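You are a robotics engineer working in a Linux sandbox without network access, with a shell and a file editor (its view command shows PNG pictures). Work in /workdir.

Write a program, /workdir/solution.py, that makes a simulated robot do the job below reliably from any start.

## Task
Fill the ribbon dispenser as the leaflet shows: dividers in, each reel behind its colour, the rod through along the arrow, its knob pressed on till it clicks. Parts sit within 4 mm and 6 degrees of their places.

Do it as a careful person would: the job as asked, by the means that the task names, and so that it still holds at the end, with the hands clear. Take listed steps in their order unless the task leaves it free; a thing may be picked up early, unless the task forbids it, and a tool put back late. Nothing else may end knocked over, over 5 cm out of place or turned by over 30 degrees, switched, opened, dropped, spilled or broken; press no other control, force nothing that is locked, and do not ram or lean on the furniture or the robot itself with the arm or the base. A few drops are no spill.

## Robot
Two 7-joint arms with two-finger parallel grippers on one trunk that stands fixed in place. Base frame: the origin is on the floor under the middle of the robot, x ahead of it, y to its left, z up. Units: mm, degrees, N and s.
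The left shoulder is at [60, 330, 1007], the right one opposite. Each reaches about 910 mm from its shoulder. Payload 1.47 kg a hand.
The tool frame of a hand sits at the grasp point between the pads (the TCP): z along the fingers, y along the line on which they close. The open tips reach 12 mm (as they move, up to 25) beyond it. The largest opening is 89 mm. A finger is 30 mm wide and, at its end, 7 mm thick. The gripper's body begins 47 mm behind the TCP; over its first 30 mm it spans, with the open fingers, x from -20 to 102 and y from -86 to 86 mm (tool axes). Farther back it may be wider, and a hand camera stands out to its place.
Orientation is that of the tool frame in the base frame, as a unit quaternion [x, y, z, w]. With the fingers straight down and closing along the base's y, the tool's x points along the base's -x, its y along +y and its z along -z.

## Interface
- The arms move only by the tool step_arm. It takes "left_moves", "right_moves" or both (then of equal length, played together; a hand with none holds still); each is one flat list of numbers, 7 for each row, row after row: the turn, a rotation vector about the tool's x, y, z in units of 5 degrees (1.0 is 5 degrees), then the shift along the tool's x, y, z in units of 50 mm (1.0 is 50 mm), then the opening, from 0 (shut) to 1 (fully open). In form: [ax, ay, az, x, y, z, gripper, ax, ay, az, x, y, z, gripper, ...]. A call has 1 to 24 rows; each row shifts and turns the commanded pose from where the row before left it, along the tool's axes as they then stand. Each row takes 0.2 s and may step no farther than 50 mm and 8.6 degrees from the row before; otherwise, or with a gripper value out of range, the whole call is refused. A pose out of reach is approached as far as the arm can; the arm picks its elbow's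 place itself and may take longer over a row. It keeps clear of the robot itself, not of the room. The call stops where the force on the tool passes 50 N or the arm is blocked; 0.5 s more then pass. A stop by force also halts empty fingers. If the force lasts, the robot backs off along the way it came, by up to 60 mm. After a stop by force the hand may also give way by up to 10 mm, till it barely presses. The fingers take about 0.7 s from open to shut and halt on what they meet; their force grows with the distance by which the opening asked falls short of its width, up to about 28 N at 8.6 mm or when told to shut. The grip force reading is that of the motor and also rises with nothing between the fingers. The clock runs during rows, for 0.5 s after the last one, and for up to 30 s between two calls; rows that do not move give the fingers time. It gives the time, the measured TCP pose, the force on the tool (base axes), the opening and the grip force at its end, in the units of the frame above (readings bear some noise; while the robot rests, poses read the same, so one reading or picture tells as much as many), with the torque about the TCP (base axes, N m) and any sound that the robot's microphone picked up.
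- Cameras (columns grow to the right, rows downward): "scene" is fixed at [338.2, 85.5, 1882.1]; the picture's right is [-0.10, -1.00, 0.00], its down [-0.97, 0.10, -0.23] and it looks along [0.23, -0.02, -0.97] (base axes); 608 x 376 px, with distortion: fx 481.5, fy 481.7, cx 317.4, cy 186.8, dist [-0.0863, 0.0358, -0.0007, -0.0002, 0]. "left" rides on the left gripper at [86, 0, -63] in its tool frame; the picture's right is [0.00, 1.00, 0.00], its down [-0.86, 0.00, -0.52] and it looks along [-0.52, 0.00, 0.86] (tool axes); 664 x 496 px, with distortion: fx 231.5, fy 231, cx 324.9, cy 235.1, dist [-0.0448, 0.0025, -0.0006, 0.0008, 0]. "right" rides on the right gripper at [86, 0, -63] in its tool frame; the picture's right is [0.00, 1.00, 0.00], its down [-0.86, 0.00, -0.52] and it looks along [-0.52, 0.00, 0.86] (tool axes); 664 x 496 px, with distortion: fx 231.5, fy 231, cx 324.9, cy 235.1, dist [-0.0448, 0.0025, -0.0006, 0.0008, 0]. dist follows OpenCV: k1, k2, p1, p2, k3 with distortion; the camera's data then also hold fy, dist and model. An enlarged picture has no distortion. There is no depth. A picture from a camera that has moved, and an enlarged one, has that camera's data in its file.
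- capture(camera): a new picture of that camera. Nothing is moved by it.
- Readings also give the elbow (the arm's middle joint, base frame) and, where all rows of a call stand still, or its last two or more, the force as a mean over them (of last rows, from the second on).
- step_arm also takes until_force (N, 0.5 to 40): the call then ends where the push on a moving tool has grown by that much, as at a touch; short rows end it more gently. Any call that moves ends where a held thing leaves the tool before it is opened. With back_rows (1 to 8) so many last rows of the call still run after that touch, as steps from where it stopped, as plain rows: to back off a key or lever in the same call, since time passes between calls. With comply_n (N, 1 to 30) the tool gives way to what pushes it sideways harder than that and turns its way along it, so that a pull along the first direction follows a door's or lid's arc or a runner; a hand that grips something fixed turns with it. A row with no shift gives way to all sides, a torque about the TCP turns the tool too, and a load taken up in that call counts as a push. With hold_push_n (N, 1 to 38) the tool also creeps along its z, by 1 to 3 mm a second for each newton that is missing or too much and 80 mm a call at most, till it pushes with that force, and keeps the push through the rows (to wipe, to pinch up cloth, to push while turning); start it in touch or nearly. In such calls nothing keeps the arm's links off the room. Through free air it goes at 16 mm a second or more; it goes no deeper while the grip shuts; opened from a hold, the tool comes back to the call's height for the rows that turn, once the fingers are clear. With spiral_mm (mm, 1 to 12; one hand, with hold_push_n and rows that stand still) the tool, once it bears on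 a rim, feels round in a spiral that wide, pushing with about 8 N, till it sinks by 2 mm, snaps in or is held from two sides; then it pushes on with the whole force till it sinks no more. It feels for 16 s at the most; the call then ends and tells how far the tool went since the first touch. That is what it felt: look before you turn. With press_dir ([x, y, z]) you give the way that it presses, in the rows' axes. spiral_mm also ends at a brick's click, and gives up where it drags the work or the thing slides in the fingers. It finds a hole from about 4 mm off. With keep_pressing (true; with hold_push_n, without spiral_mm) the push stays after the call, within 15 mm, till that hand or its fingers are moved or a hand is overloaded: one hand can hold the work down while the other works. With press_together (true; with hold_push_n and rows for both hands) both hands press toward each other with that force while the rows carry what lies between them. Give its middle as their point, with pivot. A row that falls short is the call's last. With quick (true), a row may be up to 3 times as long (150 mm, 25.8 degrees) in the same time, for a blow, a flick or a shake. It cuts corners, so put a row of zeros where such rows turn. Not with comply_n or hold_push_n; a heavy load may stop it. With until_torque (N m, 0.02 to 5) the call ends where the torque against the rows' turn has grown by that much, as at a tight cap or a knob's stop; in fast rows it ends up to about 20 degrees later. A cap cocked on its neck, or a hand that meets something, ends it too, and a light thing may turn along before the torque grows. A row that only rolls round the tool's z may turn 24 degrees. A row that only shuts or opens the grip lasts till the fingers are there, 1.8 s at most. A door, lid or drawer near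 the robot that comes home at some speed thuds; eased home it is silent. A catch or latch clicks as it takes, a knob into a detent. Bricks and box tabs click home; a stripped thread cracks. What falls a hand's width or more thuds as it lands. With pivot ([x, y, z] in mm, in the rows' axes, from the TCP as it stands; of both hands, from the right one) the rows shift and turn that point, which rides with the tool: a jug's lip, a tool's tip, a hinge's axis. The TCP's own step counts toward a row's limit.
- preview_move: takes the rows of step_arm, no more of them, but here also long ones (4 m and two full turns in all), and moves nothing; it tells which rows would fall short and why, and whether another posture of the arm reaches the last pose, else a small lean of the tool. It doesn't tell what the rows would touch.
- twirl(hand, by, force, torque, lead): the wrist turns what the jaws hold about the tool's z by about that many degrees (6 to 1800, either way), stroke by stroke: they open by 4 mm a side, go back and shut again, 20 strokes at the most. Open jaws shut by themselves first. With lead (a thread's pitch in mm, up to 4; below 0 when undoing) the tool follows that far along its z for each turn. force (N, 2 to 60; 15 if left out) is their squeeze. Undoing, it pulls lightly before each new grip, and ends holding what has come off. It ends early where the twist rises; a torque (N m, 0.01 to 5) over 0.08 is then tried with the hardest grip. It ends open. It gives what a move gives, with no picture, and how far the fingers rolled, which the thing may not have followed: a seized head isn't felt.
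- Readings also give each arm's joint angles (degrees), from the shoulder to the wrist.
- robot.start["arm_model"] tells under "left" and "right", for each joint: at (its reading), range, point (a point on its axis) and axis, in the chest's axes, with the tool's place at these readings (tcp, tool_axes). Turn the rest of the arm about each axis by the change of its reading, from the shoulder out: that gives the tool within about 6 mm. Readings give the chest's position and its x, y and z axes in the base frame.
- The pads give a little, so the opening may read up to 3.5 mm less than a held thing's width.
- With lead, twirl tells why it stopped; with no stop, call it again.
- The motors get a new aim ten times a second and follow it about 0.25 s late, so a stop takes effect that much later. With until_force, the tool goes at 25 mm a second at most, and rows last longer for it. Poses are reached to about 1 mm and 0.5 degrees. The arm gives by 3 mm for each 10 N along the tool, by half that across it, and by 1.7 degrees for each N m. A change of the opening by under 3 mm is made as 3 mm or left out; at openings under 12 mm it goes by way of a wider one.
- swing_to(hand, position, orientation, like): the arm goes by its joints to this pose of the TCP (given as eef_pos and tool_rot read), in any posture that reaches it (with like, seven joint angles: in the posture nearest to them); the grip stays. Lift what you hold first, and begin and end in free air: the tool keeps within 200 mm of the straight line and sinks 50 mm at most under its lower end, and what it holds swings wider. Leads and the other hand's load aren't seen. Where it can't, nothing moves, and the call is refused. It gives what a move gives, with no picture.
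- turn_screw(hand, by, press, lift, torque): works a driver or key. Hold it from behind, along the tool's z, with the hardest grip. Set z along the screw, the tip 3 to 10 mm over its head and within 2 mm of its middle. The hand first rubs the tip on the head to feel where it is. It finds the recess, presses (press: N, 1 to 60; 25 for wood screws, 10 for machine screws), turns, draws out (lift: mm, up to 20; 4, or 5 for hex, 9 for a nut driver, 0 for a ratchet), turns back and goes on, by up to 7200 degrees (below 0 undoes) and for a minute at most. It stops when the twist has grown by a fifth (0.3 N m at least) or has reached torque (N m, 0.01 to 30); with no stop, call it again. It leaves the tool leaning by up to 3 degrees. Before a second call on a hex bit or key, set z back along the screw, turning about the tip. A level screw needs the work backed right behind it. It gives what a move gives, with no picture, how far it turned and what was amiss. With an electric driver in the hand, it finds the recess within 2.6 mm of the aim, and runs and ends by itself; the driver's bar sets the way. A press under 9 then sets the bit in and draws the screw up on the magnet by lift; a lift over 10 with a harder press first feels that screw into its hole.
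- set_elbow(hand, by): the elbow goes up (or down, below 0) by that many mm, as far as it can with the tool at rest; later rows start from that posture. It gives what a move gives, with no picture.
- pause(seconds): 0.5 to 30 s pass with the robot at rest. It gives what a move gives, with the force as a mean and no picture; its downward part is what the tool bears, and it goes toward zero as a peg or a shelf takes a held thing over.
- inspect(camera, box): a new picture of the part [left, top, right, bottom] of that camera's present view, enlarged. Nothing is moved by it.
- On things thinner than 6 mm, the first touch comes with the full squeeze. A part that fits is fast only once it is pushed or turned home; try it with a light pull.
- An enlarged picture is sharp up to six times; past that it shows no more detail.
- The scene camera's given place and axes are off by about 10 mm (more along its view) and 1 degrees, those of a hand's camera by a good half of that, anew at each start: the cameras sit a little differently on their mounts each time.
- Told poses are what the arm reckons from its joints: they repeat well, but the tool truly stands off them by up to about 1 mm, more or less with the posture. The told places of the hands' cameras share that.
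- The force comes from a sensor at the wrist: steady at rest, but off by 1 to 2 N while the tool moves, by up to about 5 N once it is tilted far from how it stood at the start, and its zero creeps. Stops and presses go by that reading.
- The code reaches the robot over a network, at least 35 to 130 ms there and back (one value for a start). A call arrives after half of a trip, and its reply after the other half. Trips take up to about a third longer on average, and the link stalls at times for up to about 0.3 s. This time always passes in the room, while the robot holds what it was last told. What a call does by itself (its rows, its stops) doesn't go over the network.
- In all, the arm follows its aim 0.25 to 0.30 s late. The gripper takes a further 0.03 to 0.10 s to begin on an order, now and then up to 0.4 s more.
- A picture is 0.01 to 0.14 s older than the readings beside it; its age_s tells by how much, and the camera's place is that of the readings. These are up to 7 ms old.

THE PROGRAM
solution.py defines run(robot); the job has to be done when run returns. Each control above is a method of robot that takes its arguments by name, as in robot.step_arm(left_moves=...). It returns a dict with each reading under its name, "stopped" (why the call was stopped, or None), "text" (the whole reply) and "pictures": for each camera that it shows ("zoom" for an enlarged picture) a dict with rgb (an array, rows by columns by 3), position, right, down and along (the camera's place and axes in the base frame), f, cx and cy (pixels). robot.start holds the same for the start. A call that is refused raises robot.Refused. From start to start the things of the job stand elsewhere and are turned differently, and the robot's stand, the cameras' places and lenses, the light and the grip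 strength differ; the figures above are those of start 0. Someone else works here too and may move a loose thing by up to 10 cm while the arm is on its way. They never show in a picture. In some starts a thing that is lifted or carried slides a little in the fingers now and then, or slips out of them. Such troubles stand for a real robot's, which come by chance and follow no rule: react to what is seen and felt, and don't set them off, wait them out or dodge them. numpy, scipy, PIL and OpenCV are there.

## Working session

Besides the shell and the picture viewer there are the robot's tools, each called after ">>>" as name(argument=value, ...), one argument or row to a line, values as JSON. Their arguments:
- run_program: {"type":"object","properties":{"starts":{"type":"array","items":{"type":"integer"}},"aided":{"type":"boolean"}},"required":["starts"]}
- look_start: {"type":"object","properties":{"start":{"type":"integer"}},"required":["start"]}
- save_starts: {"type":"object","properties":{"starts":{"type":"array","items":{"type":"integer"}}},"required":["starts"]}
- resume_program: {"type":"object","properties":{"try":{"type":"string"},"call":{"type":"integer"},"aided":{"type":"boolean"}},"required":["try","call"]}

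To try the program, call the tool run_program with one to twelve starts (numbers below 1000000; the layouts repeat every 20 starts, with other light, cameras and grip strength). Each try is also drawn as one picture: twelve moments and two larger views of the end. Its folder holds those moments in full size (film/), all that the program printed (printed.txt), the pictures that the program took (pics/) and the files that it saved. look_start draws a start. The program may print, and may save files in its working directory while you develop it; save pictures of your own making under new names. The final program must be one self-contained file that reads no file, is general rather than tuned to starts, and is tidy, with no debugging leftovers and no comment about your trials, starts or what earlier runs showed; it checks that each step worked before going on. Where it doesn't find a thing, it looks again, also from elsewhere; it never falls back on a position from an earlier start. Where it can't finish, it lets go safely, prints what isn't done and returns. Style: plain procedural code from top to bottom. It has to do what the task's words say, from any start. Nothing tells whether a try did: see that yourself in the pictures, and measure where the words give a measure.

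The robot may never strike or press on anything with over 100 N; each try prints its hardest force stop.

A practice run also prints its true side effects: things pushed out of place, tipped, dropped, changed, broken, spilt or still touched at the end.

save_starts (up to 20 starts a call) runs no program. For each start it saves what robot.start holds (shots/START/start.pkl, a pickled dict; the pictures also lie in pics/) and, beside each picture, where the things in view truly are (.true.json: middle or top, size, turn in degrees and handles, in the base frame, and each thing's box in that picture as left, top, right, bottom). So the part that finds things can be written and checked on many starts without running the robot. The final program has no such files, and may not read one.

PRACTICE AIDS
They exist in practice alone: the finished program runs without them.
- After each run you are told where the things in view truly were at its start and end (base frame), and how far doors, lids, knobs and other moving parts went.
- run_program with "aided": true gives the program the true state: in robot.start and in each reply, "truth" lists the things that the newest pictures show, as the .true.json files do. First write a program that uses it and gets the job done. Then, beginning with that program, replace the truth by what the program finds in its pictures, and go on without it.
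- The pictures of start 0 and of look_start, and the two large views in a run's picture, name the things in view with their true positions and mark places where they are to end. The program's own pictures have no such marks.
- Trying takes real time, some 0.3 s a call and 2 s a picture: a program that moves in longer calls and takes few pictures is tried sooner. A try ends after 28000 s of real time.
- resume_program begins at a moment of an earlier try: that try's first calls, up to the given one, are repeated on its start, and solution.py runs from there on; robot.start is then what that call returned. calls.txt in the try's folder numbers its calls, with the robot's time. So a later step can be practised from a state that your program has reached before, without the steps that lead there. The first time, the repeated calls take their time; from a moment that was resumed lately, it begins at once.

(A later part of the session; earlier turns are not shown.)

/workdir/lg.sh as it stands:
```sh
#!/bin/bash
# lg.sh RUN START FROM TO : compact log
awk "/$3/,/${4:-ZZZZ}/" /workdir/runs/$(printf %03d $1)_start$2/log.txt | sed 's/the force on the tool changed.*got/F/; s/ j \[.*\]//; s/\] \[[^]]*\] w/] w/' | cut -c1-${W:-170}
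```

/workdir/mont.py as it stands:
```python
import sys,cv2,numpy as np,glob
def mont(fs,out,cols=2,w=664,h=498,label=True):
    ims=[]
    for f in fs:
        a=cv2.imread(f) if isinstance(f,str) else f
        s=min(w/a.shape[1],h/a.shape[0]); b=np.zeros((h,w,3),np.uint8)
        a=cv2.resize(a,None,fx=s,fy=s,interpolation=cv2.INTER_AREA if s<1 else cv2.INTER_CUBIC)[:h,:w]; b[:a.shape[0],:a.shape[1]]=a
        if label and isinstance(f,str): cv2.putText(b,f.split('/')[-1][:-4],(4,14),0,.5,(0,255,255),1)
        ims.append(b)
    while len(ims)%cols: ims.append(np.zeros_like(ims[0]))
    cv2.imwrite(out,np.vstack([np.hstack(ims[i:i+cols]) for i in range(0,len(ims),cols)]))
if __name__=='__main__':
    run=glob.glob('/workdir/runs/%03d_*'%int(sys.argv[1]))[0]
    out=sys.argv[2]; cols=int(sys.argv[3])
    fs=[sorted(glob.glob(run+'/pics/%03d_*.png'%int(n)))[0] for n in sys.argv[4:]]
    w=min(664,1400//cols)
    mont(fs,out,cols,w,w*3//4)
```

View /workdir/runs/010_start1/film.png

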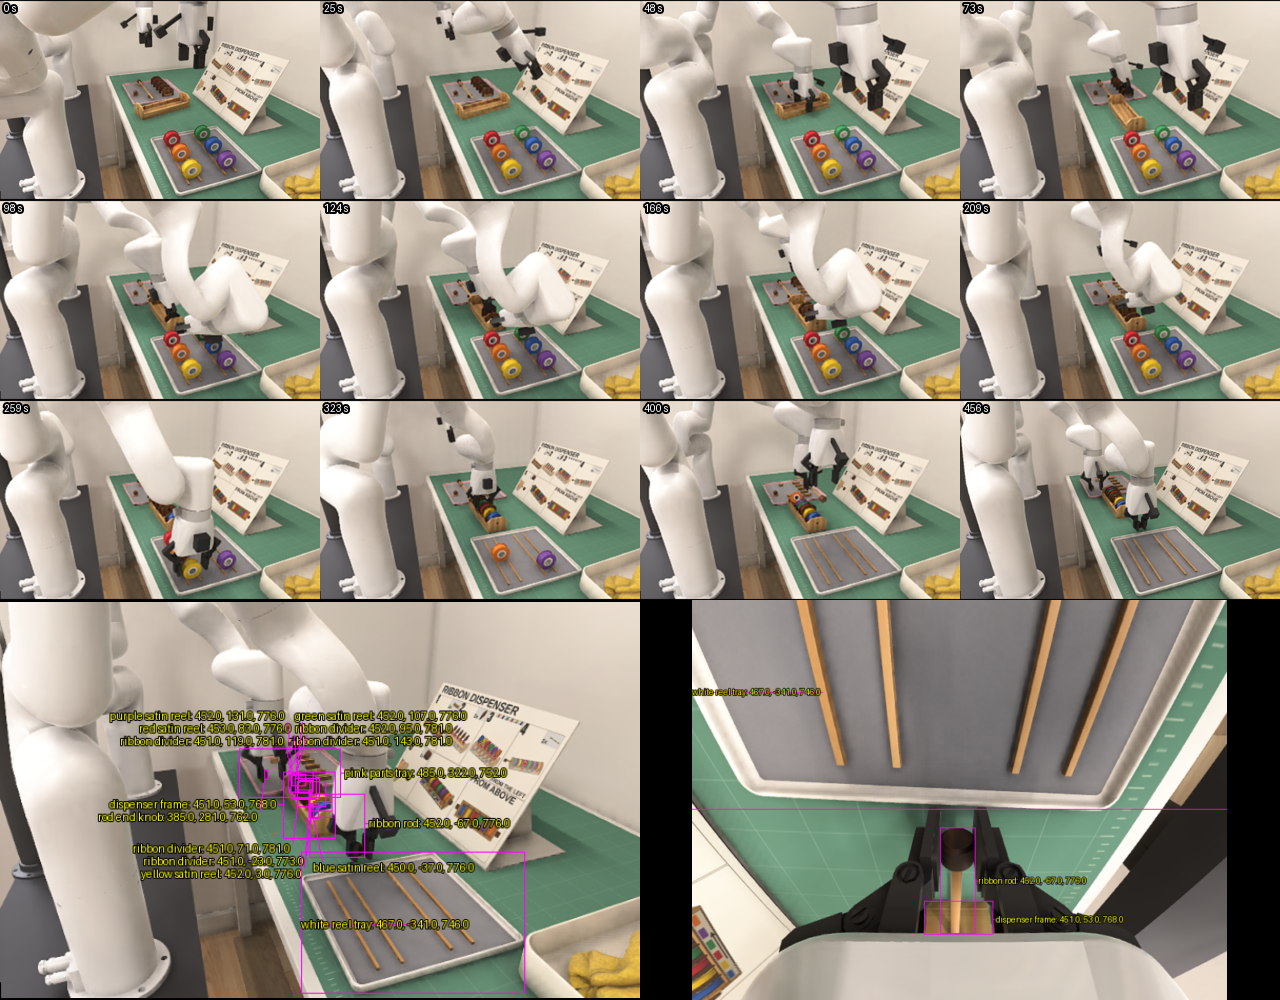

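```bash
cd /workdir && grep -E 'DEPTH|DIVIDER [-0-9]|REEL [-0-9]|! call|INHAND|arm offset' runs/010_start1/log.txt | cut -c1-150; tail -1 runs/010_start1/log.txt; echo; grep -E 'DEPTH|DIVIDER [-0-9]|REEL [-0-9]|! call' runs/010_start7/log.txt | cut -c1-120;  tail -1 runs/010_start7/log.txt
```

```text
DIVIDER -76
  arm offset [0.27 -0.51 -1.09|0.00 -0.15 -1.13]
  INHAND change [0.01 -3.08 0.17|-0.79 0.12 0.01]
   ! call 68 stopped in row 8 (left hand): the force on the tool changed by as much as was asked; the commanded pose now lies on the row's line, as fa
  DEPTH [-0.81 -0.28 0.26|-0.04 0.18 0.08]
DIVIDER -38
  arm offset [-4.26 -0.06 -2.19|-0.01 -0.09 -1.49]
  INHAND change [0.06 -1.72 5.96|-0.83 0.02 0.02]
   ! call 92 stopped in row 3 (left hand): the force on the tool changed by as much as was asked; the commanded pose now lies on the row's line, as fa
  DEPTH [-0.65 -0.45 19.40|-0.55 0.17 -0.04]
DIVIDER 0
  arm offset [-5.83 2.44 -5.31|-0.02 -0.07 -0.15]
  INHAND change [0.02 -0.73 -1.40|-2.78 0.01 0.01]
   ! call 115 stopped in row 4 (left hand): the force on the tool changed by as much as was asked; the commanded pose now lies on the row's line, as f
  DEPTH [-0.52 -0.04 10.94|0.01 0.09 0.12]
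DIVIDER 38
  arm offset [0.07 1.97 -5.53|0.00 0.05 -0.03]
  INHAND change [0.01 -0.89 -1.12|-2.97 0.01 0.00]
   ! call 138 stopped in row 5 (left hand): the force on the tool changed by as much as was asked; the commanded pose now lies on the row's line, as f
  DEPTH [0.01 -0.50 10.93|-0.13 0.01 0.14]
DIVIDER 76
  arm offset [-2.04 2.48 -5.70|0.01 0.04 -0.07]
  INHAND change [-0.00 -0.80 -2.52|-1.10 0.01 -0.00]
   ! call 165 stopped in row 5 (left hand): the force on the tool changed by as much as was asked; the commanded pose now lies on the row's line, as f
  DEPTH [0.41 -0.26 8.31|-0.05 0.16 -0.07]
REEL -95 blue
  INHAND change [-0.08 -0.03 -0.16|0.00 0.09 -0.06]
   ! call 185 stopped in row 2 (right hand): the force on the tool changed by as much as was asked; the commanded pose now lies on the row's line, as 
  DEPTH [0.93 0.38 40.31|0.04 0.21 0.16]
REEL -57 yellow
  INHAND change [0.04 -0.04 -0.23|-0.00 -0.04 0.01]
   ! call 202 stopped in row 5 (right hand): the force on the tool changed by as much as was asked; the commanded pose now lies on the row's line, as 
  DEPTH [-0.12 -1.06 29.22|-0.19 -0.17 -0.25]
REEL -19 red
  INHAND change [0.02 -0.05 -0.05|0.00 -0.19 -0.08]
  DEPTH [0.17 -0.46 -0.23|-0.02 -0.17 -0.27]
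REEL 19 green
  INHAND change [0.12 -0.06 -0.24|0.00 -0.04 0.04]
  DEPTH [-0.17 -0.53 -0.51|-0.10 0.03 -0.07]
REEL 57 purple
  INHAND change [-0.01 -0.04 0.06|0.00 -0.00 0.03]
   ! call 256 stopped in row 4 (right hand): the force on the tool changed by as much as was asked; the commanded pose now lies on the row's line, as 
  DEPTH [-0.33 -0.43 28.76|-0.08 0.04 -0.28]
REEL 95 orange
  INHAND change [-0.14 -0.06 -0.11|0.00 -0.07 -0.06]
   ! call 274 stopped in row 3 (right hand): the force on the tool changed by as much as was asked; the commanded pose now lies on the row's line, as 
  DEPTH [7.39 -1.95 52.49|-0.87 -0.89 0.20]
  INHAND change [-0.85 0.20 -0.25|0.00 -0.74 -0.01]
  INHAND change [-0.18 -0.09 -0.60|-0.00 0.42 -0.09]
  arm offset [-0.77 1.89 -0.05|-0.01 0.04 -0.02]
  arm offset [-1.12 1.95 -0.68|-0.10 0.04 -0.15]
  INHAND change [0.15 0.02 -0.21|-0.00 0.40 0.09]
  INHAND change [1.09 -0.09 -0.79|0.00 -0.02 0.25]
  INHAND change [-1.01 0.04 0.77|0.00 -0.22 -0.18]
   ! call 331 stopped in row 3 (left hand): the force on the tool changed by as much as was asked; the commanded pose now lies on the row's line, as f
[('dispenser frame', [451.0, 53.0, 768.0], 0), ('ribbon divider', [451.0, 143.0, 781.0], 18), ('ribbon divider', [451.0, 119.0, 781.0], 18), ('ribbon divider', [452.0, 95.0, 781.0], 19), ('ribbon divider', [451.0, 71.0, 781.0], 18), ('ribbon divider', [451.0, -23.0, 773.0], 0), ('blue satin reel', [450.0, -37.0, 776.0], 90), ('yellow satin reel', [452.0, 3.0, 776.0], 90), ('red satin reel', [453.0, 83.0, 776.0], 90), ('green satin reel', [452.0, 107.0, 776.0], 90), ('purple satin reel', [452.0, 131.0, 776.0], 90), ('orange satin reel', [454.0, 155.0, 776.0], 90), ('ribbon rod', [452.0, -67.0, 776.0], 90), ('rod end knob', [385.0, 281.0, 762.0], 89), ('white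 reel tray', [467.0, -341.0, 746.0], 0), ('pink parts tray', [485.0, 322.0, 752.0], 0)]

DIVIDER -76
   ! call 66 stopped in row 4 (left hand): the force on the tool changed by as much as was asked; the commanded pose now
  DEPTH [-0.64 -0.81 12.41|-0.28 -0.00 0.17]
DIVIDER -38
   ! call 90 stopped in row 8 (left hand): the force on the tool changed by as much as was asked; the commanded pose now
  DEPTH [-0.73 -0.38 2.03|0.27 -0.03 -0.10]
DIVIDER 0
   ! call 117 stopped in row 3 (left hand): the force on the tool changed by as much as was asked; the commanded pose no
  DEPTH [-0.85 -0.02 19.72|-0.10 -0.05 -0.24]
DIVIDER 38
   ! call 141 stopped in row 2 (left hand): the force on the tool changed by as much as was asked; the commanded pose no
  DEPTH [0.00 0.44 15.85|-0.03 -0.08 -0.09]
DIVIDER 76
   ! call 164 stopped in row 4 (left hand): the force on the tool changed by as much as was asked; the commanded pose no
  DEPTH [0.24 -0.12 14.73|0.14 -0.03 -0.03]
REEL -95 blue
  DEPTH [0.24 0.08 -0.51|0.16 -0.14 0.22]
REEL -57 yellow
  DEPTH [-0.04 -0.11 0.13|-0.08 0.03 0.04]
REEL -19 red
   ! call 220 stopped in row 8 (right hand): the force on the tool changed by as much as was asked; the commanded pose n
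  DEPTH [0.06 0.38 12.49|0.00 -0.17 0.09]
REEL 19 green
   ! call 238 stopped in row 8 (right hand): the force on the tool changed by as much as was asked; the commanded pose n
  DEPTH [0.47 0.63 11.74|0.02 0.13 0.09]
REEL 57 purple
   ! call 256 stopped in row 4 (right hand): the force on the tool changed by as much as was asked; the commanded pose n
  DEPTH [0.21 -0.59 33.51|-0.11 0.11 0.02]
   ! call 258 None ['heard: thud']
REEL 95 orange
   ! call 274 stopped in row 5 (right hand): the force on the tool changed by as much as was asked; the commanded pose n
  DEPTH [-0.28 -0.06 28.21|-0.15 -0.24 0.36]
   ! call 332 stopped in row 2 (left hand): the force on the tool changed by as much as was asked; the commanded pose no
[('dispenser frame', [574.0, -8.0, 768.0], 0), ('ribbon divider', [571.0, 102.0, 781.0], 18), ('ribbon divider', [580.0, 58.0, 761.0], 91), ('ribbon divider', [581.0, -11.0, 761.0], 90), ('ribbon divider', [575.0, -46.0, 773.0], 0), ('ribbon divider', [576.0, -84.0, 773.0], 0), ('blue satin reel', [577.0, -104.0, 776.0], 90), ('yellow satin reel', [576.0, -66.0, 776.0], 90), ('red satin reel', [546.0, -9.0, 776.0], 17), ('green satin reel', [570.0, 49.0, 771.0], 18), ('purple satin reel', [-316.0, -2207.0, 26.0], 90), ('orange satin reel', [574.0, 74.0, 794.0], 139), ('ribbon rod', [577.0, -112.0, 777.0], 90), ('rod end knob', [595.0, 224.0, 762.0], 90), ('pink parts tray', [700.0, 249.0, 752.0], 0), ('white reel tray', [692.0, -397.0, 746.0], 0)]
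```

```bash
cd /workdir && python3 -c "
from dev import *
for s in (1,7):
  run='runs/010_start%d'%s
  fs=sorted(glob.glob(run+'/ov/*.pkl'))
  for f in fs[-16:]:
    v=pickle.load(open(f,'rb'))
    print(s,f[-7:-4],v['hand'],[(t['name'].replace('ribbon ','').replace(' satin reel','')[:7],*[int(c) for c in t['centre']],t.get('tilt')) for t in v['truth'] if 'tray' not in t['name'] and 'leaf' not in t['name']][:13])
" | cut -c1-420
```

```text
1 302 right [('dispens', 450, -64, 768, 0), ('divider', 451, 6, 775, 49), ('divider', 450, -31, 778, 34), ('divider', 452, -64, 781, 22), ('divider', 453, -97, 788, 3), ('divider', 451, -138, 773, 4), ('blue', 455, -153, 776, 90), ('yellow', 452, -113, 776, 90), ('red', 452, -78, 777, 96), ('green', 451, -47, 778, 111), ('purple', 451, -17, 777, 118), ('orange', 443, 32, 789, 56), ('rod', 453, -93, 887, 90)]
1 306 left [('dispens', 450, -64, 768, 0), ('divider', 451, 6, 775, 49), ('divider', 450, -31, 778, 34), ('divider', 452, -64, 781, 22), ('divider', 453, -97, 788, 3), ('divider', 451, -138, 773, 4), ('blue', 455, -153, 776, 90), ('yellow', 452, -113, 776, 90), ('red', 452, -78, 777, 96), ('green', 451, -47, 778, 111), ('purple', 451, -17, 777, 118), ('orange', 443, 32, 789, 56), ('rod', 455, -355, 774, 90)]
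1 307 left [('dispens', 450, -64, 768, 0), ('divider', 451, 6, 775, 49), ('divider', 450, -31, 778, 34), ('divider', 452, -64, 781, 22), ('divider', 453, -97, 788, 3), ('divider', 451, -138, 773, 4), ('blue', 455, -153, 776, 90), ('yellow', 452, -113, 776, 90), ('red', 452, -78, 777, 96), ('green', 451, -47, 778, 111), ('purple', 451, -17, 777, 118), ('orange', 443, 32, 789, 56), ('rod', 455, -355, 774, 90)]
1 311 left [('dispens', 450, -64, 768, 0), ('divider', 451, 6, 775, 49), ('divider', 450, -31, 778, 34), ('divider', 452, -64, 781, 22), ('divider', 453, -97, 788, 3), ('divider', 451, -138, 773, 4), ('blue', 455, -153, 776, 90), ('yellow', 452, -113, 776, 90), ('red', 452, -78, 777, 96), ('green', 451, -47, 778, 111), ('purple', 451, -17, 777, 118), ('orange', 443, 32, 789, 56), ('rod', 455, -355, 774, 90)]
1 312 left [('dispens', 450, -64, 768, 0), ('divider', 451, 6, 775, 49), ('divider', 450, -31, 778, 34), ('divider', 452, -64, 781, 22), ('divider', 453, -97, 788, 3), ('divider', 451, -138, 773, 4), ('blue', 455, -153, 776, 90), ('yellow', 452, -113, 776, 90), ('red', 452, -78, 777, 96), ('green', 451, -47, 778, 111), ('purple', 451, -17, 777, 118), ('orange', 443, 32, 789, 56), ('rod', 455, -355, 774, 90)]
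1 313 right [('dispens', 450, -64, 768, 0), ('divider', 451, 6, 775, 49), ('divider', 450, -31, 778, 34), ('divider', 452, -64, 781, 22), ('divider', 453, -97, 788, 3), ('divider', 451, -138, 773, 4), ('blue', 455, -153, 776, 90), ('yellow', 452, -113, 776, 90), ('red', 452, -78, 777, 96), ('green', 451, -47, 778, 111), ('purple', 451, -17, 777, 118), ('orange', 443, 32, 789, 56), ('rod', 455, -355, 774, 90)]
1 314 right [('dispens', 450, -64, 768, 0), ('divider', 451, 6, 775, 49), ('divider', 450, -31, 778, 34), ('divider', 452, -64, 781, 22), ('divider', 453, -97, 788, 3), ('divider', 451, -138, 773, 4), ('blue', 455, -153, 776, 90), ('yellow', 452, -113, 776, 90), ('red', 452, -78, 777, 96), ('green', 451, -47, 778, 111), ('purple', 451, -17, 777, 118), ('orange', 443, 32, 789, 56), ('rod', 455, -355, 774, 90)]
1 317 left [('dispens', 450, -64, 768, 0), ('divider', 451, 6, 775, 49), ('divider', 450, -31, 778, 34), ('divider', 451, -64, 781, 22), ('divider', 453, -97, 788, 3), ('divider', 451, -138, 773, 4), ('blue', 455, -153, 776, 90), ('yellow', 452, -113, 776, 90), ('red', 452, -78, 777, 96), ('green', 451, -47, 778, 111), ('purple', 451, -17, 777, 118), ('orange', 443, 32, 789, 56), ('rod', 453, -280, 776, 90)]
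1 319 left [('dispens', 450, -64, 768, 0), ('divider', 450, 16, 780, 27), ('divider', 450, -22, 781, 19), ('divider', 450, -48, 781, 18), ('divider', 450, -72, 781, 18), ('divider', 451, -138, 773, 4), ('blue', 455, -153, 776, 90), ('yellow', 452, -113, 776, 90), ('red', 451, -60, 776, 90), ('green', 451, -36, 776, 90), ('purple', 451, -4, 776, 90), ('orange', 452, 35, 776, 90), ('rod', 452, -210, 776, 90)]
1 321 left [('dispens', 451, -21, 768, 0), ('divider', 450, 69, 781, 18), ('divider', 450, 45, 781, 18), ('divider', 452, 21, 781, 19), ('divider', 451, -3, 781, 18), ('divider', 451, -98, 773, 0), ('blue', 448, -112, 776, 90), ('yellow', 452, -71, 776, 90), ('red', 453, 9, 776, 90), ('green', 452, 33, 776, 90), ('purple', 451, 57, 776, 90), ('orange', 453, 81, 776, 90), ('rod', 452, -141, 776, 90)]
1 322 right [('dispens', 451, -21, 768, 0), ('divider', 450, 69, 781, 18), ('divider', 450, 45, 781, 18), ('divider', 452, 21, 781, 19), ('divider', 451, -3, 781, 18), ('divider', 451, -98, 773, 0), ('blue', 448, -112, 776, 90), ('yellow', 452, -71, 776, 90), ('red', 453, 9, 776, 90), ('green', 452, 33, 776, 90), ('purple', 451, 57, 776, 90), ('orange', 453, 81, 776, 90), ('rod', 452, -141, 776, 90)]
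1 323 right [('dispens', 451, -21, 768, 0), ('divider', 450, 69, 781, 18), ('divider', 450, 45, 781, 18), ('divider', 452, 21, 781, 19), ('divider', 451, -3, 781, 18), ('divider', 451, -98, 773, 0), ('blue', 448, -112, 776, 90), ('yellow', 452, -71, 776, 90), ('red', 453, 9, 776, 90), ('green', 452, 33, 776, 90), ('purple', 451, 57, 776, 90), ('orange', 453, 81, 776, 90), ('rod', 452, -141, 776, 90)]
1 325 left [('dispens', 450, 54, 768, 0), ('divider', 450, 144, 781, 18), ('divider', 449, 120, 781, 18), ('divider', 451, 96, 781, 19), ('divider', 450, 72, 781, 18), ('divider', 450, -23, 773, 0), ('blue', 449, -37, 776, 90), ('yellow', 452, 3, 776, 90), ('red', 452, 84, 776, 90), ('green', 451, 108, 776, 90), ('purple', 451, 132, 776, 90), ('orange', 453, 156, 776, 90), ('rod', 452, -67, 776, 90)]
1 329 left [('dispens', 450, 54, 768, 0), ('divider', 450, 144, 781, 18), ('divider', 450, 119, 781, 18), ('divider', 451, 96, 781, 19), ('divider', 450, 71, 781, 18), ('divider', 450, -23, 773, 0), ('blue', 449, -37, 776, 90), ('yellow', 452, 3, 776, 90), ('red', 452, 84, 776, 90), ('green', 451, 108, 776, 90), ('purple', 451, 132, 776, 90), ('orange', 453, 156, 776, 90), ('rod', 452, -67, 776, 90)]
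1 333 left [('dispens', 451, 53, 768, 0), ('divider', 451, 143, 781, 18), ('divider', 451, 119, 781, 18), ('divider', 452, 95, 781, 19), ('divider', 451, 71, 781, 18), ('divider', 451, -23, 773, 0), ('blue', 450, -37, 776, 90), ('yellow', 452, 3, 776, 90), ('red', 453, 83, 776, 90), ('green', 452, 107, 776, 90), ('purple', 452, 131, 776, 90), ('orange', 454, 155, 776, 90), ('rod', 452, -67, 776, 90)]
1 334 right [('dispens', 451, 53, 768, 0), ('divider', 451, 143, 781, 18), ('divider', 451, 119, 781, 18), ('divider', 452, 95, 781, 19), ('divider', 451, 71, 781, 18), ('divider', 451, -23, 773, 0), ('blue', 450, -37, 776, 90), ('yellow', 452, 3, 776, 90), ('red', 453, 83, 776, 90), ('green', 452, 107, 776, 90), ('purple', 452, 131, 776, 90), ('orange', 454, 155, 776, 90), ('rod', 452, -67, 776, 90)]
7 303 right [('dispens', 577, -110, 768, 0), ('divider', 577, -7, 780, 30), ('divider', 584, -46, 761, 90), ('divider', 581, -123, 761, 90), ('divider', 577, -149, 773, 3), ('divider', 577, -186, 773, 0), ('blue', 577, -205, 776, 90), ('yellow', 577, -167, 776, 90), ('red', 567, -128, 786, 92), ('green', 575, -64, 771, 18), ('purple', -316, -2207, 26, 90), ('orange', 580, -34, 790, 146), ('rod', 578, -147, 888, 90)]
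7 307 left [('dispens', 577, -110, 768, 0), ('divider', 577, -7, 780, 30), ('divider', 584, -46, 761, 90), ('divider', 581, -123, 761, 90), ('divider', 577, -149, 773, 3), ('divider', 577, -186, 773, 0), ('blue', 577, -205, 776, 90), ('yellow', 577, -167, 776, 90), ('red', 567, -128, 786, 92), ('green', 575, -64, 771, 18), ('purple', -316, -2207, 26, 90), ('orange', 580, -34, 790, 146), ('rod', 577, -402, 777, 90)]
7 308 left [('dispens', 577, -110, 768, 0), ('divider', 577, -7, 780, 30), ('divider', 584, -46, 761, 90), ('divider', 581, -123, 761, 90), ('divider', 577, -149, 773, 3), ('divider', 577, -186, 773, 0), ('blue', 577, -205, 776, 90), ('yellow', 577, -167, 776, 90), ('red', 567, -128, 786, 92), ('green', 575, -64, 771, 18), ('purple', -316, -2207, 26, 90), ('orange', 580, -34, 790, 146), ('rod', 577, -402, 777, 90)]
7 312 left [('dispens', 577, -110, 768, 0), ('divider', 577, -7, 780, 30), ('divider', 584, -46, 761, 90), ('divider', 581, -123, 761, 90), ('divider', 577, -149, 773, 3), ('divider', 577, -186, 773, 0), ('blue', 577, -205, 776, 90), ('yellow', 577, -167, 776, 90), ('red', 567, -128, 786, 92), ('green', 575, -64, 771, 18), ('purple', -316, -2207, 26, 90), ('orange', 580, -34, 790, 146), ('rod', 577, -402, 777, 90)]
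7 313 left [('dispens', 577, -110, 768, 0), ('divider', 577, -7, 780, 30), ('divider', 584, -46, 761, 90), ('divider', 581, -123, 761, 90), ('divider', 577, -149, 773, 3), ('divider', 577, -186, 773, 0), ('blue', 577, -205, 776, 90), ('yellow', 577, -167, 776, 90), ('red', 567, -128, 786, 92), ('green', 575, -64, 771, 18), ('purple', -316, -2207, 26, 90), ('orange', 580, -34, 790, 146), ('rod', 577, -402, 777, 90)]
7 314 right [('dispens', 577, -110, 768, 0), ('divider', 577, -7, 780, 30), ('divider', 584, -46, 761, 90), ('divider', 581, -123, 761, 90), ('divider', 577, -149, 773, 3), ('divider', 577, -186, 773, 0), ('blue', 577, -205, 776, 90), ('yellow', 577, -167, 776, 90), ('red', 567, -128, 786, 92), ('green', 575, -64, 771, 18), ('purple', -316, -2207, 26, 90), ('orange', 580, -34, 790, 146), ('rod', 577, -402, 777, 90)]
7 315 right [('dispens', 577, -110, 768, 0), ('divider', 577, -7, 780, 30), ('divider', 584, -46, 761, 90), ('divider', 581, -123, 761, 90), ('divider', 577, -149, 773, 3), ('divider', 577, -186, 773, 0), ('blue', 577, -205, 776, 90), ('yellow', 577, -167, 776, 90), ('red', 567, -128, 786, 92), ('green', 575, -64, 771, 18), ('purple', -316, -2207, 26, 90), ('orange', 580, -34, 790, 146), ('rod', 577, -402, 777, 90)]
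7 318 left [('dispens', 577, -110, 768, 0), ('divider', 577, -7, 780, 30), ('divider', 584, -46, 761, 90), ('divider', 581, -123, 761, 90), ('divider', 577, -149, 773, 3), ('divider', 577, -186, 773, 0), ('blue', 577, -205, 776, 90), ('yellow', 577, -167, 776, 90), ('red', 567, -128, 786, 92), ('green', 575, -64, 771, 18), ('purple', -316, -2207, 26, 90), ('orange', 580, -34, 790, 146), ('rod', 577, -326, 777, 90)]
7 320 left [('dispens', 577, -110, 768, 0), ('divider', 577, -7, 780, 30), ('divider', 584, -46, 761, 90), ('divider', 581, -123, 761, 90), ('divider', 577, -149, 773, 3), ('divider', 576, -186, 773, 0), ('blue', 577, -205, 776, 90), ('yellow', 577, -167, 776, 90), ('red', 566, -111, 785, 85), ('green', 575, -64, 771, 18), ('purple', -316, -2207, 26, 90), ('orange', 580, -34, 790, 146), ('rod', 577, -257, 776, 90)]
7 322 left [('dispens', 577, -81, 768, 0), ('divider', 577, 29, 781, 18), ('divider', 584, -15, 761, 90), ('divider', 582, -84, 761, 90), ('divider', 578, -119, 773, 0), ('divider', 577, -158, 773, 0), ('blue', 578, -177, 776, 90), ('yellow', 577, -139, 776, 90), ('red', 565, -76, 786, 102), ('green', 575, -25, 771, 18), ('purple', -316, -2207, 26, 90), ('orange', 578, 1, 794, 138), ('rod', 578, -187, 776, 90)]
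7 323 right [('dispens', 577, -81, 768, 0), ('divider', 577, 29, 781, 18), ('divider', 584, -15, 761, 90), ('divider', 582, -84, 761, 90), ('divider', 578, -119, 773, 0), ('divider', 577, -158, 773, 0), ('blue', 578, -177, 776, 90), ('yellow', 577, -139, 776, 90), ('red', 565, -76, 786, 102), ('green', 575, -25, 771, 18), ('purple', -316, -2207, 26, 90), ('orange', 578, 1, 794, 138), ('rod', 578, -187, 776, 90)]
7 324 right [('dispens', 577, -81, 768, 0), ('divider', 577, 29, 781, 18), ('divider', 584, -15, 761, 90), ('divider', 582, -84, 761, 90), ('divider', 578, -119, 773, 0), ('divider', 577, -158, 773, 0), ('blue', 578, -177, 776, 90), ('yellow', 577, -139, 776, 90), ('red', 565, -76, 786, 102), ('green', 575, -25, 771, 18), ('purple', -316, -2207, 26, 90), ('orange', 578, 1, 794, 138), ('rod', 578, -187, 776, 90)]
7 326 left [('dispens', 574, -8, 768, 0), ('divider', 573, 102, 781, 18), ('divider', 581, 59, 762, 90), ('divider', 581, -10, 761, 90), ('divider', 576, -45, 773, 0), ('divider', 576, -84, 773, 0), ('blue', 577, -104, 776, 90), ('yellow', 576, -66, 776, 90), ('red', 547, -8, 781, 54), ('green', 571, 49, 771, 18), ('purple', -316, -2207, 26, 90), ('orange', 574, 75, 795, 137), ('rod', 577, -112, 777, 90)]
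7 330 left [('dispens', 574, -8, 768, 0), ('divider', 573, 102, 781, 18), ('divider', 581, 59, 761, 91), ('divider', 581, -10, 761, 90), ('divider', 576, -46, 773, 1), ('divider', 576, -84, 773, 0), ('blue', 577, -104, 776, 90), ('yellow', 576, -66, 776, 90), ('red', 547, -8, 781, 53), ('green', 571, 49, 771, 18), ('purple', -316, -2207, 26, 90), ('orange', 575, 75, 794, 139), ('rod', 577, -112, 777, 90)]
7 334 left [('dispens', 574, -8, 768, 0), ('divider', 571, 102, 781, 18), ('divider', 580, 58, 761, 91), ('divider', 581, -11, 761, 90), ('divider', 575, -46, 773, 0), ('divider', 576, -84, 773, 0), ('blue', 577, -104, 776, 90), ('yellow', 576, -66, 776, 90), ('red', 546, -9, 776, 17), ('green', 570, 49, 771, 18), ('purple', -316, -2207, 26, 90), ('orange', 574, 74, 794, 139), ('rod', 577, -112, 777, 90)]
7 335 right [('dispens', 574, -8, 768, 0), ('divider', 571, 102, 781, 18), ('divider', 580, 58, 761, 91), ('divider', 581, -11, 761, 90), ('divider', 575, -46, 773, 0), ('divider', 576, -84, 773, 0), ('blue', 577, -104, 776, 90), ('yellow', 576, -66, 776, 90), ('red', 546, -9, 776, 17), ('green', 570, 49, 771, 18), ('purple', -316, -2207, 26, 90), ('orange', 574, 74, 794, 139), ('rod', 577, -112, 777, 90)]
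```

```bash
cd /workdir && W=200 ./lg.sh 10 1 '^DIVIDER -76' '^DIVIDER 38' | grep -v travel; echo ======; W=200 ./lg.sh 10 7 '^DIVIDER -76' '^DIVIDER 0' | grep -v travel
```

```text
DIVIDER -76
 fit7 pick DIVIDER pics [49] q0.96 [536.6 133.3 771.6|-0.0 0.1 90.1] moved [-0.66 0.42 0.62|-0.01 0.06 0.06] vs truth [-0.4 -0.7  0.6] yaw -90.0 tilt 0
 c50 pick l: [521.4 133.3 824.2] h0 err [-0.01 -0.08 -0.02] w 27.7 F [-0.3, 0.6, 0.2] 
 c51 pick l: [530.8 133.5 789.8] h0 err [ 0.33  0.15 -0.62] w 27.7 F [-0.4, 0.3, 0.7] 
 c52 jaws l: [530.8 133.4 789.9] h0  w 4.2 F [-0.5, 0.0, 0.4] 
 c53 pick l: [531.  133.3 860.1] h0 err [ 0.53 -0.05 -0.32] w 4.2 F [-0.4, 0.4, 0.2] 
 c59 job l: [ 444.7 -139.2  818.9] h0 err [ 0.07 -0.51  0.15] w 4.2 F [-0.3, 0.3, 0.3] 
 fit8 locate_frame FRAME pics [60] q0.43 [452.0 -62.7 776.9|0.0 0.1 91.2] moved [0.02 -1.83 0.47|-0.01 0.03 1.00] vs truth [ 1.  -0.7  0.9] yaw 90.0 tilt 0
 fit9 locate_frame FRAME pics [60, 61] q0.41 [452.0 -62.7 776.9|-0.0 0.1 91.2] moved [0.01 -0.04 0.03|-0.01 0.01 0.02] vs truth [ 1.  -0.7  0.9] yaw 90.0 tilt 0
 fit10 locate_frame FRAME pics [62] q0.91 [452.5 -62.6 776.1|0.0 -0.0 90.1] moved [0.05 -0.44 -0.82|0.01 -0.10 -1.13] vs truth [ 1.4 -0.6  0.1] yaw 90.0 tilt 0
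 fit11 witness FRAME pics [62, 63] q0.90 [452.5 -62.4 775.8|0.0 -0.1 90.0] moved [0.22 -0.07 -0.27|-0.00 -0.05 -0.01] vs truth [ 1.5 -0.4 -0.2] yaw 90.0 tilt 0
  arm offset [0.27 -0.51 -1.09|0.00 -0.15 -1.13]
 fit12 inhand DIVIDER pics [64, 63] q0.59 [453.5 -139.1 800.8|-0.9 0.0 90.4] moved [0.01 -3.08 0.17|-0.79 0.12 0.01] vs truth [ 2.6 -1.1  0.8] yaw -90.0 tilt 0
  INHAND change [0.01 -3.08 0.17|-0.79 0.12 0.01]
 c65 move_exactly l: [ 444.8 -139.2  813.3] h1 err [-0.22 -0.36  0.55] w 4.2 F [-0.4, 0.4, 0.3] 
 c66 move_exactly l: [ 445.  -139.3  812.8] h1 err [-0.02 -0.46  0.05] w 4.2 F [-0.8, 0.3, 0.1] 
 c67 move_exactly l: [ 444.8 -139.   813.2] h1 err [-0.22 -0.16  0.45] w 4.2 F [-0.4, 0.5, 0.2] 
   ! call 68 stopped in row 8 (left hand): F []
 c68 job l: [ 445.3 -139.6  795.5] h1 err [ 0.28 -0.76  1.25] w 4.2 F [-0.5, 0.2, 0.7] STOP
  DEPTH [-0.81 -0.28 0.26|-0.04 0.18 0.08]
 c69 jaws l: [ 445.2 -139.6  795.5] h1  w 20.1 F [-0.6, 0.4, 0.6] 
 c70 job l: [ 444.9 -138.7  875.6] h1 err [-0.12  0.14  0.08] w 20.1 F [-0.5, 0.4, 0.2] 
DIVIDER -38
 fit13 pick DIVIDER pics [74] q0.97 [536.4 181.0 771.5|-0.0 0.3 90.1] moved [-0.99 0.65 0.47|-0.02 0.27 0.11] vs truth [-0.6 -1.   0.5] yaw -90.0 tilt 0
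 c75 pick l: [521.2 181.7 824.2] h0 err [0.03 0.47 0.13] w 28.1 F [-0.4, 0.0, 0.2] 
 c76 pick l: [530.3 180.3 790.4] h0 err [ 0.06 -0.78  0.13] w 28.1 F [-1.0, 0.9, 0.4] 
 c77 jaws l: [530.2 180.5 790.4] h0  w 4.2 F [-0.8, 0.8, 0.7] 
 c78 pick l: [530.6 180.5 860.3] h0 err [ 0.36 -0.58  0.03] w 4.2 F [-0.6, 0.6, -0.1] 
 c84 job l: [ 447.  -100.8  819.6] h1 err [ 0.34 -0.05 -0.27] w 4.2 F [-0.2, 0.2, 0.2] 
 fit14 locate_frame FRAME pics [85] q0.34 [452.2 -59.1 777.0|0.0 0.1 91.9] moved [3.53 -0.26 0.09|0.01 0.01 0.68] vs truth [1.2 3.9 1. ] yaw 91.0 tilt 0
 fit15 locate_frame FRAME pics [85, 86] q0.31 [452.3 -58.9 778.1|0.0 0.1 91.9] moved [0.25 -0.16 1.16|0.02 -0.01 0.02] vs truth [1.3 4.1 2.1] yaw 91.0 tilt 0
 fit16 locate_frame FRAME pics [87] q0.90 [452.4 -63.3 776.2|0.0 -0.0 90.4] moved [-4.42 0.06 -1.93|-0.00 -0.09 -1.46] vs truth [ 1.4 -0.3  0.2] yaw 91.0 tilt 0
 fit17 witness FRAME pics [87, 88] q0.88 [452.5 -63.1 776.0|0.0 -0.0 90.4] moved [0.17 -0.12 -0.26|-0.01 0.00 -0.03] vs truth [ 1.5 -0.1 -0. ] yaw 91.0 tilt 0
  arm offset [-4.26 -0.06 -2.19|-0.01 -0.09 -1.49]
 fit18 inhand DIVIDER pics [89, 88] q0.52 [454.9 -100.6 806.6|-0.9 -0.0 91.3] moved [0.06 -1.72 5.96|-0.83 0.02 0.02] vs truth [ 0.9 -0.6  5.6] yaw -89.0 tilt 0
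  INHAND change [0.06 -1.72 5.96|-0.83 0.02 0.02]
 c90 move_exactly l: [446.3 -97.7 811.7] h2 err [ 0.36 -0.57  2.92] w 4.2 F [-1.5, 1.9, 5.3] 
 c91 move_exactly l: [446.  -97.1 811.5] h2 err [0.06 0.03 2.72] w 4.2 F [-1.9, 1.7, 5.4] 
   ! call 92 stopped in row 3 (left hand): F []
 c92 job l: [446.3 -97.7 810.6] h2 err [ 0.36 -0.57 20.32] w 4.2 F [-0.5, 0.5, 1.1] STOP
  DEPTH [-0.65 -0.45 19.40|-0.55 0.17 -0.04]
 c93 jaws l: [445.9 -97.4 811.1] h2  w 20.1 F [-0.1, 0.5, 0.2] 
 c94 job l: [446.1 -96.8 890.7] h2 err [0.16 0.33 1.92] w 20.1 F [-0.4, 0.6, 0.6] 
DIVIDER 0
 fit19 pick DIVIDER pics [98] q0.96 [536.8 229.0 771.7|-0.0 0.2 89.9] moved [-1.04 0.24 0.68|-0.02 0.23 -0.06] vs truth [-0.2 -1.1  0.7] yaw -90.0 tilt 0
 c99 pick l: [522.  229.5 823.9] h-0 err [ 0.43  0.31 -0.38] w 28.1 F [-0.1, 0.2, 0.2] 
 c100 pick l: [531.3 229.  790. ] h-0 err [ 0.66 -0.04 -0.47] w 28.1 F [-0.2, 0.5, 0.4] 
 c101 jaws l: [531.3 229.  790.1] h-0  w 4.2 F [0.0, 0.7, 0.4] 
 c102 pick l: [530.6 229.1 860.9] h-0 err [-0.04  0.06  0.43] w 4.2 F [-0.1, 0.5, 0.3] 
 c108 job l: [447.1 -58.9 820.5] h2 err [ 0.22  0.11 -0.05] w 4.2 F [-0.5, 0.4, 0.4] 
 fit20 locate_frame FRAME pics [109] q0.44 [455.0 -58.9 780.9|0.1 0.0 90.5] moved [-0.15 -2.63 2.74|0.03 -0.04 -1.37] vs truth [3.  5.1 4.9] yaw 90.0 tilt 0
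 fit21 locate_frame FRAME pics [109, 110] q0.40 [455.4 -58.0 781.8|0.2 -0.0 90.5] moved [0.89 -0.43 0.97|0.12 -0.07 -0.05] vs truth [3.4 6.  5.8] yaw 90.0 tilt 0
 fit22 locate_frame FRAME pics [111] q0.90 [453.0 -64.0 776.9|0.2 -0.1 90.3] moved [-5.92 2.45 -5.00|-0.01 -0.09 -0.15] vs truth [1.  0.  0.9] yaw 90.0 tilt 0
 fit23 witness FRAME pics [111, 112] q0.88 [453.0 -63.9 776.5|0.2 -0.1 90.3] moved [0.10 -0.00 -0.31|-0.01 0.02 0.00] vs truth [1.  0.1 0.5] yaw 90.0 tilt 0
  arm offset [-5.83 2.44 -5.31|-0.02 -0.07 -0.15]
 fit24 inhand DIVIDER pics [113, 112] q0.21 [453.3 -58.7 800.7|-2.8 0.0 92.0] moved [0.02 -0.73 -1.40|-2.78 0.01 0.01] vs truth [-0.5 -0.7 -1.3] yaw -88.0 tilt 0
  INHAND change [0.02 -0.73 -1.40|-2.78 0.01 0.01]
 c114 move_exactly l: [450.5 -58.3 819.8] h1 err [ 0.27 -0.2   0.34] w 4.2 F [-0.2, 0.4, 0.3] 
   ! call 115 stopped in row 4 (left hand): F []
 c115 job l: [450.3 -58.6 812.9] h1 err [ 0.07 -0.5  11.94] w 4.2 F [-0.6, 0.5, 0.9] STOP
  DEPTH [-0.52 -0.04 10.94|0.01 0.09 0.12]
 c116 jaws l: [450.3 -58.5 812.9] h1  w 20.1 F [-0.1, 0.4, 0.0] 
 c117 job l: [450.4 -58.3 893.1] h1 err [ 0.17 -0.2   0.2 ] w 20.1 F [-0.2, 0.6, 0.3] 
DIVIDER 38
======
DIVIDER -76
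 fit7 pick DIVIDER pics [49] q0.96 [736.7 83.7 771.0|-0.0 0.0 90.0] moved [-0.28 0.26 -0.03|-0.02 0.02 -0.04] vs truth [-0.3 -0.3 -0. ] yaw -90.0 tilt 0
 c50 pick l: [721.6  84.  824.1] h-0 err [0.05 0.25 0.53] w 28.1 F [0.9, -0.3, 0.3] 
 c51 pick l: [730.6  83.8 789.5] h-0 err [-0.03  0.07 -0.27] w 28.1 F [0.7, -0.2, 0.3] 
 c52 jaws l: [730.6  83.8 789.5] h-0  w 4.1 F [0.8, -0.1, 0.3] 
 c53 pick l: [730.8  83.8 860.2] h-0 err [0.17 0.07 0.43] w 4.1 F [0.8, 0.1, 0.0] 
 c59 job l: [ 568.  -193.8  818.8] h0 err [-0.25 -0.09 -0.5 ] w 4.1 F [0.6, -0.2, 0.1] 
 fit8 locate_frame FRAME pics [60] q0.71 [576.9 -115.6 778.7|0.1 0.0 90.2] moved [2.09 -2.53 1.92|0.05 0.04 0.11] vs truth [1.9 1.4 2.7] yaw 90.0 tilt 0
 fit9 locate_frame FRAME pics [60, 61] q0.74 [577.1 -115.4 779.4|0.1 0.0 90.1] moved [0.24 -0.20 0.72|0.06 0.02 -0.05] vs truth [2.1 1.6 3.4] yaw 90.0 tilt 0
 fit10 locate_frame FRAME pics [62] q0.89 [574.9 -117.3 777.2|0.1 -0.1 90.2] moved [-1.93 2.16 -2.29|-0.01 -0.14 0.02] vs truth [-0.1 -0.3  1.2] yaw 90.0 tilt 0
 fit11 witness FRAME pics [62, 63] q0.83 [575.0 -117.0 776.9|0.1 -0.2 90.2] moved [0.33 -0.05 -0.30|-0.01 -0.07 -0.00] vs truth [-0.   0.1  0.9] yaw 90.0 tilt 0
  arm offset [-1.60 2.11 -2.58|-0.02 -0.21 0.02]
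 fit12 inhand DIVIDER pics [64, 63] q0.35 [576.7 -193.8 802.6|-0.2 0.0 90.3] moved [-0.03 -2.48 2.32|-0.10 -0.00 -0.03] vs truth [2.7 0.2 1.6] yaw -90.0 tilt 0
  INHAND change [-0.03 -2.48 2.32|-0.10 -0.00 -0.03]
 c65 move_exactly l: [ 569.1 -191.4  813.4] h0 err [ 0.46 -0.06  0.17] w 4.1 F [1.0, -0.2, 0.2] 
   ! call 66 stopped in row 4 (left hand): F []
 c66 job l: [ 569.4 -192.   808.1] h0 err [ 0.76 -0.66 13.37] w 4.1 F [0.7, -0.1, -0.1] STOP
  DEPTH [-0.64 -0.81 12.41|-0.28 -0.00 0.17]
 c67 jaws l: [ 568.6 -191.2  807.9] h0  w 19.9 F [0.8, 0.1, -0.2] 
 c68 job l: [ 568.9 -191.2  888.2] h0 err [0.26 0.14 0.07] w 19.9 F [0.9, 0.2, 0.3] 
DIVIDER -38
 fit13 pick DIVIDER pics [72] q0.97 [736.4 131.7 770.7|-0.0 0.0 90.0] moved [-0.25 0.57 -0.30|-0.00 0.02 -0.00] vs truth [-0.6 -0.3 -0.3] yaw -90.0 tilt 0
 c73 pick l: [721.4 131.6 824. ] h0 err [ 0.14 -0.17  0.69] w 28.1 F [1.1, 0.3, 0.4] 
 c74 pick l: [730.4 131.7 789.4] h0 err [ 0.08 -0.06 -0.1 ] w 28.1 F [0.9, 0.0, 0.5] 
 c75 jaws l: [730.4 131.7 789.5] h0  w 4.1 F [0.9, 0.2, 0.6] 
 c76 pick l: [730.5 131.9 859.1] h0 err [ 0.18  0.14 -0.4 ] w 4.1 F [0.6, -0.1, -0.1] 
 c82 job l: [ 571.5 -153.7  822.9] h0 err [ 0.3  -0.34  0.61] w 4.1 F [0.8, 0.2, -0.2] 
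 fit14 locate_frame FRAME pics [83] q0.59 [577.1 -113.2 779.2|0.2 0.0 90.3] moved [2.15 -0.07 -0.27|0.07 0.00 0.18] vs truth [2.1 2.8 3.2] yaw 90.0 tilt 0
 fit15 locate_frame FRAME pics [83, 84] q0.69 [577.2 -113.4 779.2|0.3 0.0 90.3] moved [-0.16 -0.07 -0.00|0.09 -0.05 -0.06] vs truth [2.2 2.6 3.2] yaw 90.0 tilt 0
 fit16 locate_frame FRAME pics [85] q0.94 [574.8 -115.9 777.1|0.3 -0.1 90.4] moved [-2.56 2.39 -2.06|-0.02 -0.07 0.14] vs truth [-0.2  0.1  1.1] yaw 90.0 tilt 0
 fit17 witness FRAME pics [85, 86] q0.91 [574.9 -115.7 776.7|0.2 -0.1 90.4] moved [0.24 -0.11 -0.43|-0.02 0.02 -0.04] vs truth [-0.1  0.3  0.7] yaw 90.0 tilt 0
  arm offset [-2.32 2.28 -2.49|-0.04 -0.06 0.10]
 fit18 inhand DIVIDER pics [87, 86] q0.56 [580.3 -153.7 809.6|0.6 -0.0 90.2] moved [0.01 -2.79 5.50|0.50 -0.17 -0.05] vs truth [2.3 0.3 5.6] yaw -90.0 tilt 0
  INHAND change [0.01 -2.79 5.50|0.50 -0.17 -0.05]
 c88 move_exactly l: [ 569.  -151.7  810.2] h0 err [ 0.46 -0.32  0.27] w 4.1 F [1.0, -0.5, 0.1] 
 c89 move_exactly l: [ 569.  -151.5  810.3] h0 err [ 0.46 -0.12  0.37] w 4.1 F [0.9, -0.2, 0.8] 
   ! call 90 stopped in row 8 (left hand): F []
 c90 job l: [ 569.  -152.1  794.5] h0 err [ 0.46 -0.72  3.07] w 4.1 F [0.8, -0.3, 0.8] STOP
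  DEPTH [-0.73 -0.38 2.03|0.27 -0.03 -0.10]
 c91 jaws l: [ 569.  -152.1  794.6] h0  w 19.9 F [0.7, -0.2, 0.5] 
 c92 job l: [ 568.8 -152.3  874.5] h0 err [ 0.26 -0.92 -0.03] w 19.9 F [0.7, 0.1, -0.1] 
DIVIDER 0
```

```bash
cd /workdir && python3 -c "
from mont import mont
r='runs/010_start1/ov/'; s='runs/010_start7/ov/'
mont([r+'f009_060.jpg',r+'f009_061.jpg',r+'f011_062.jpg',r+'f012_063.jpg',r+'f012_064.jpg',s+'f009_060.jpg',s+'f009_061.jpg',s+'f012_063.jpg',s+'f012_064.jpg'],'my/a.png',3,600,450)"
```

```text
(no output)
```

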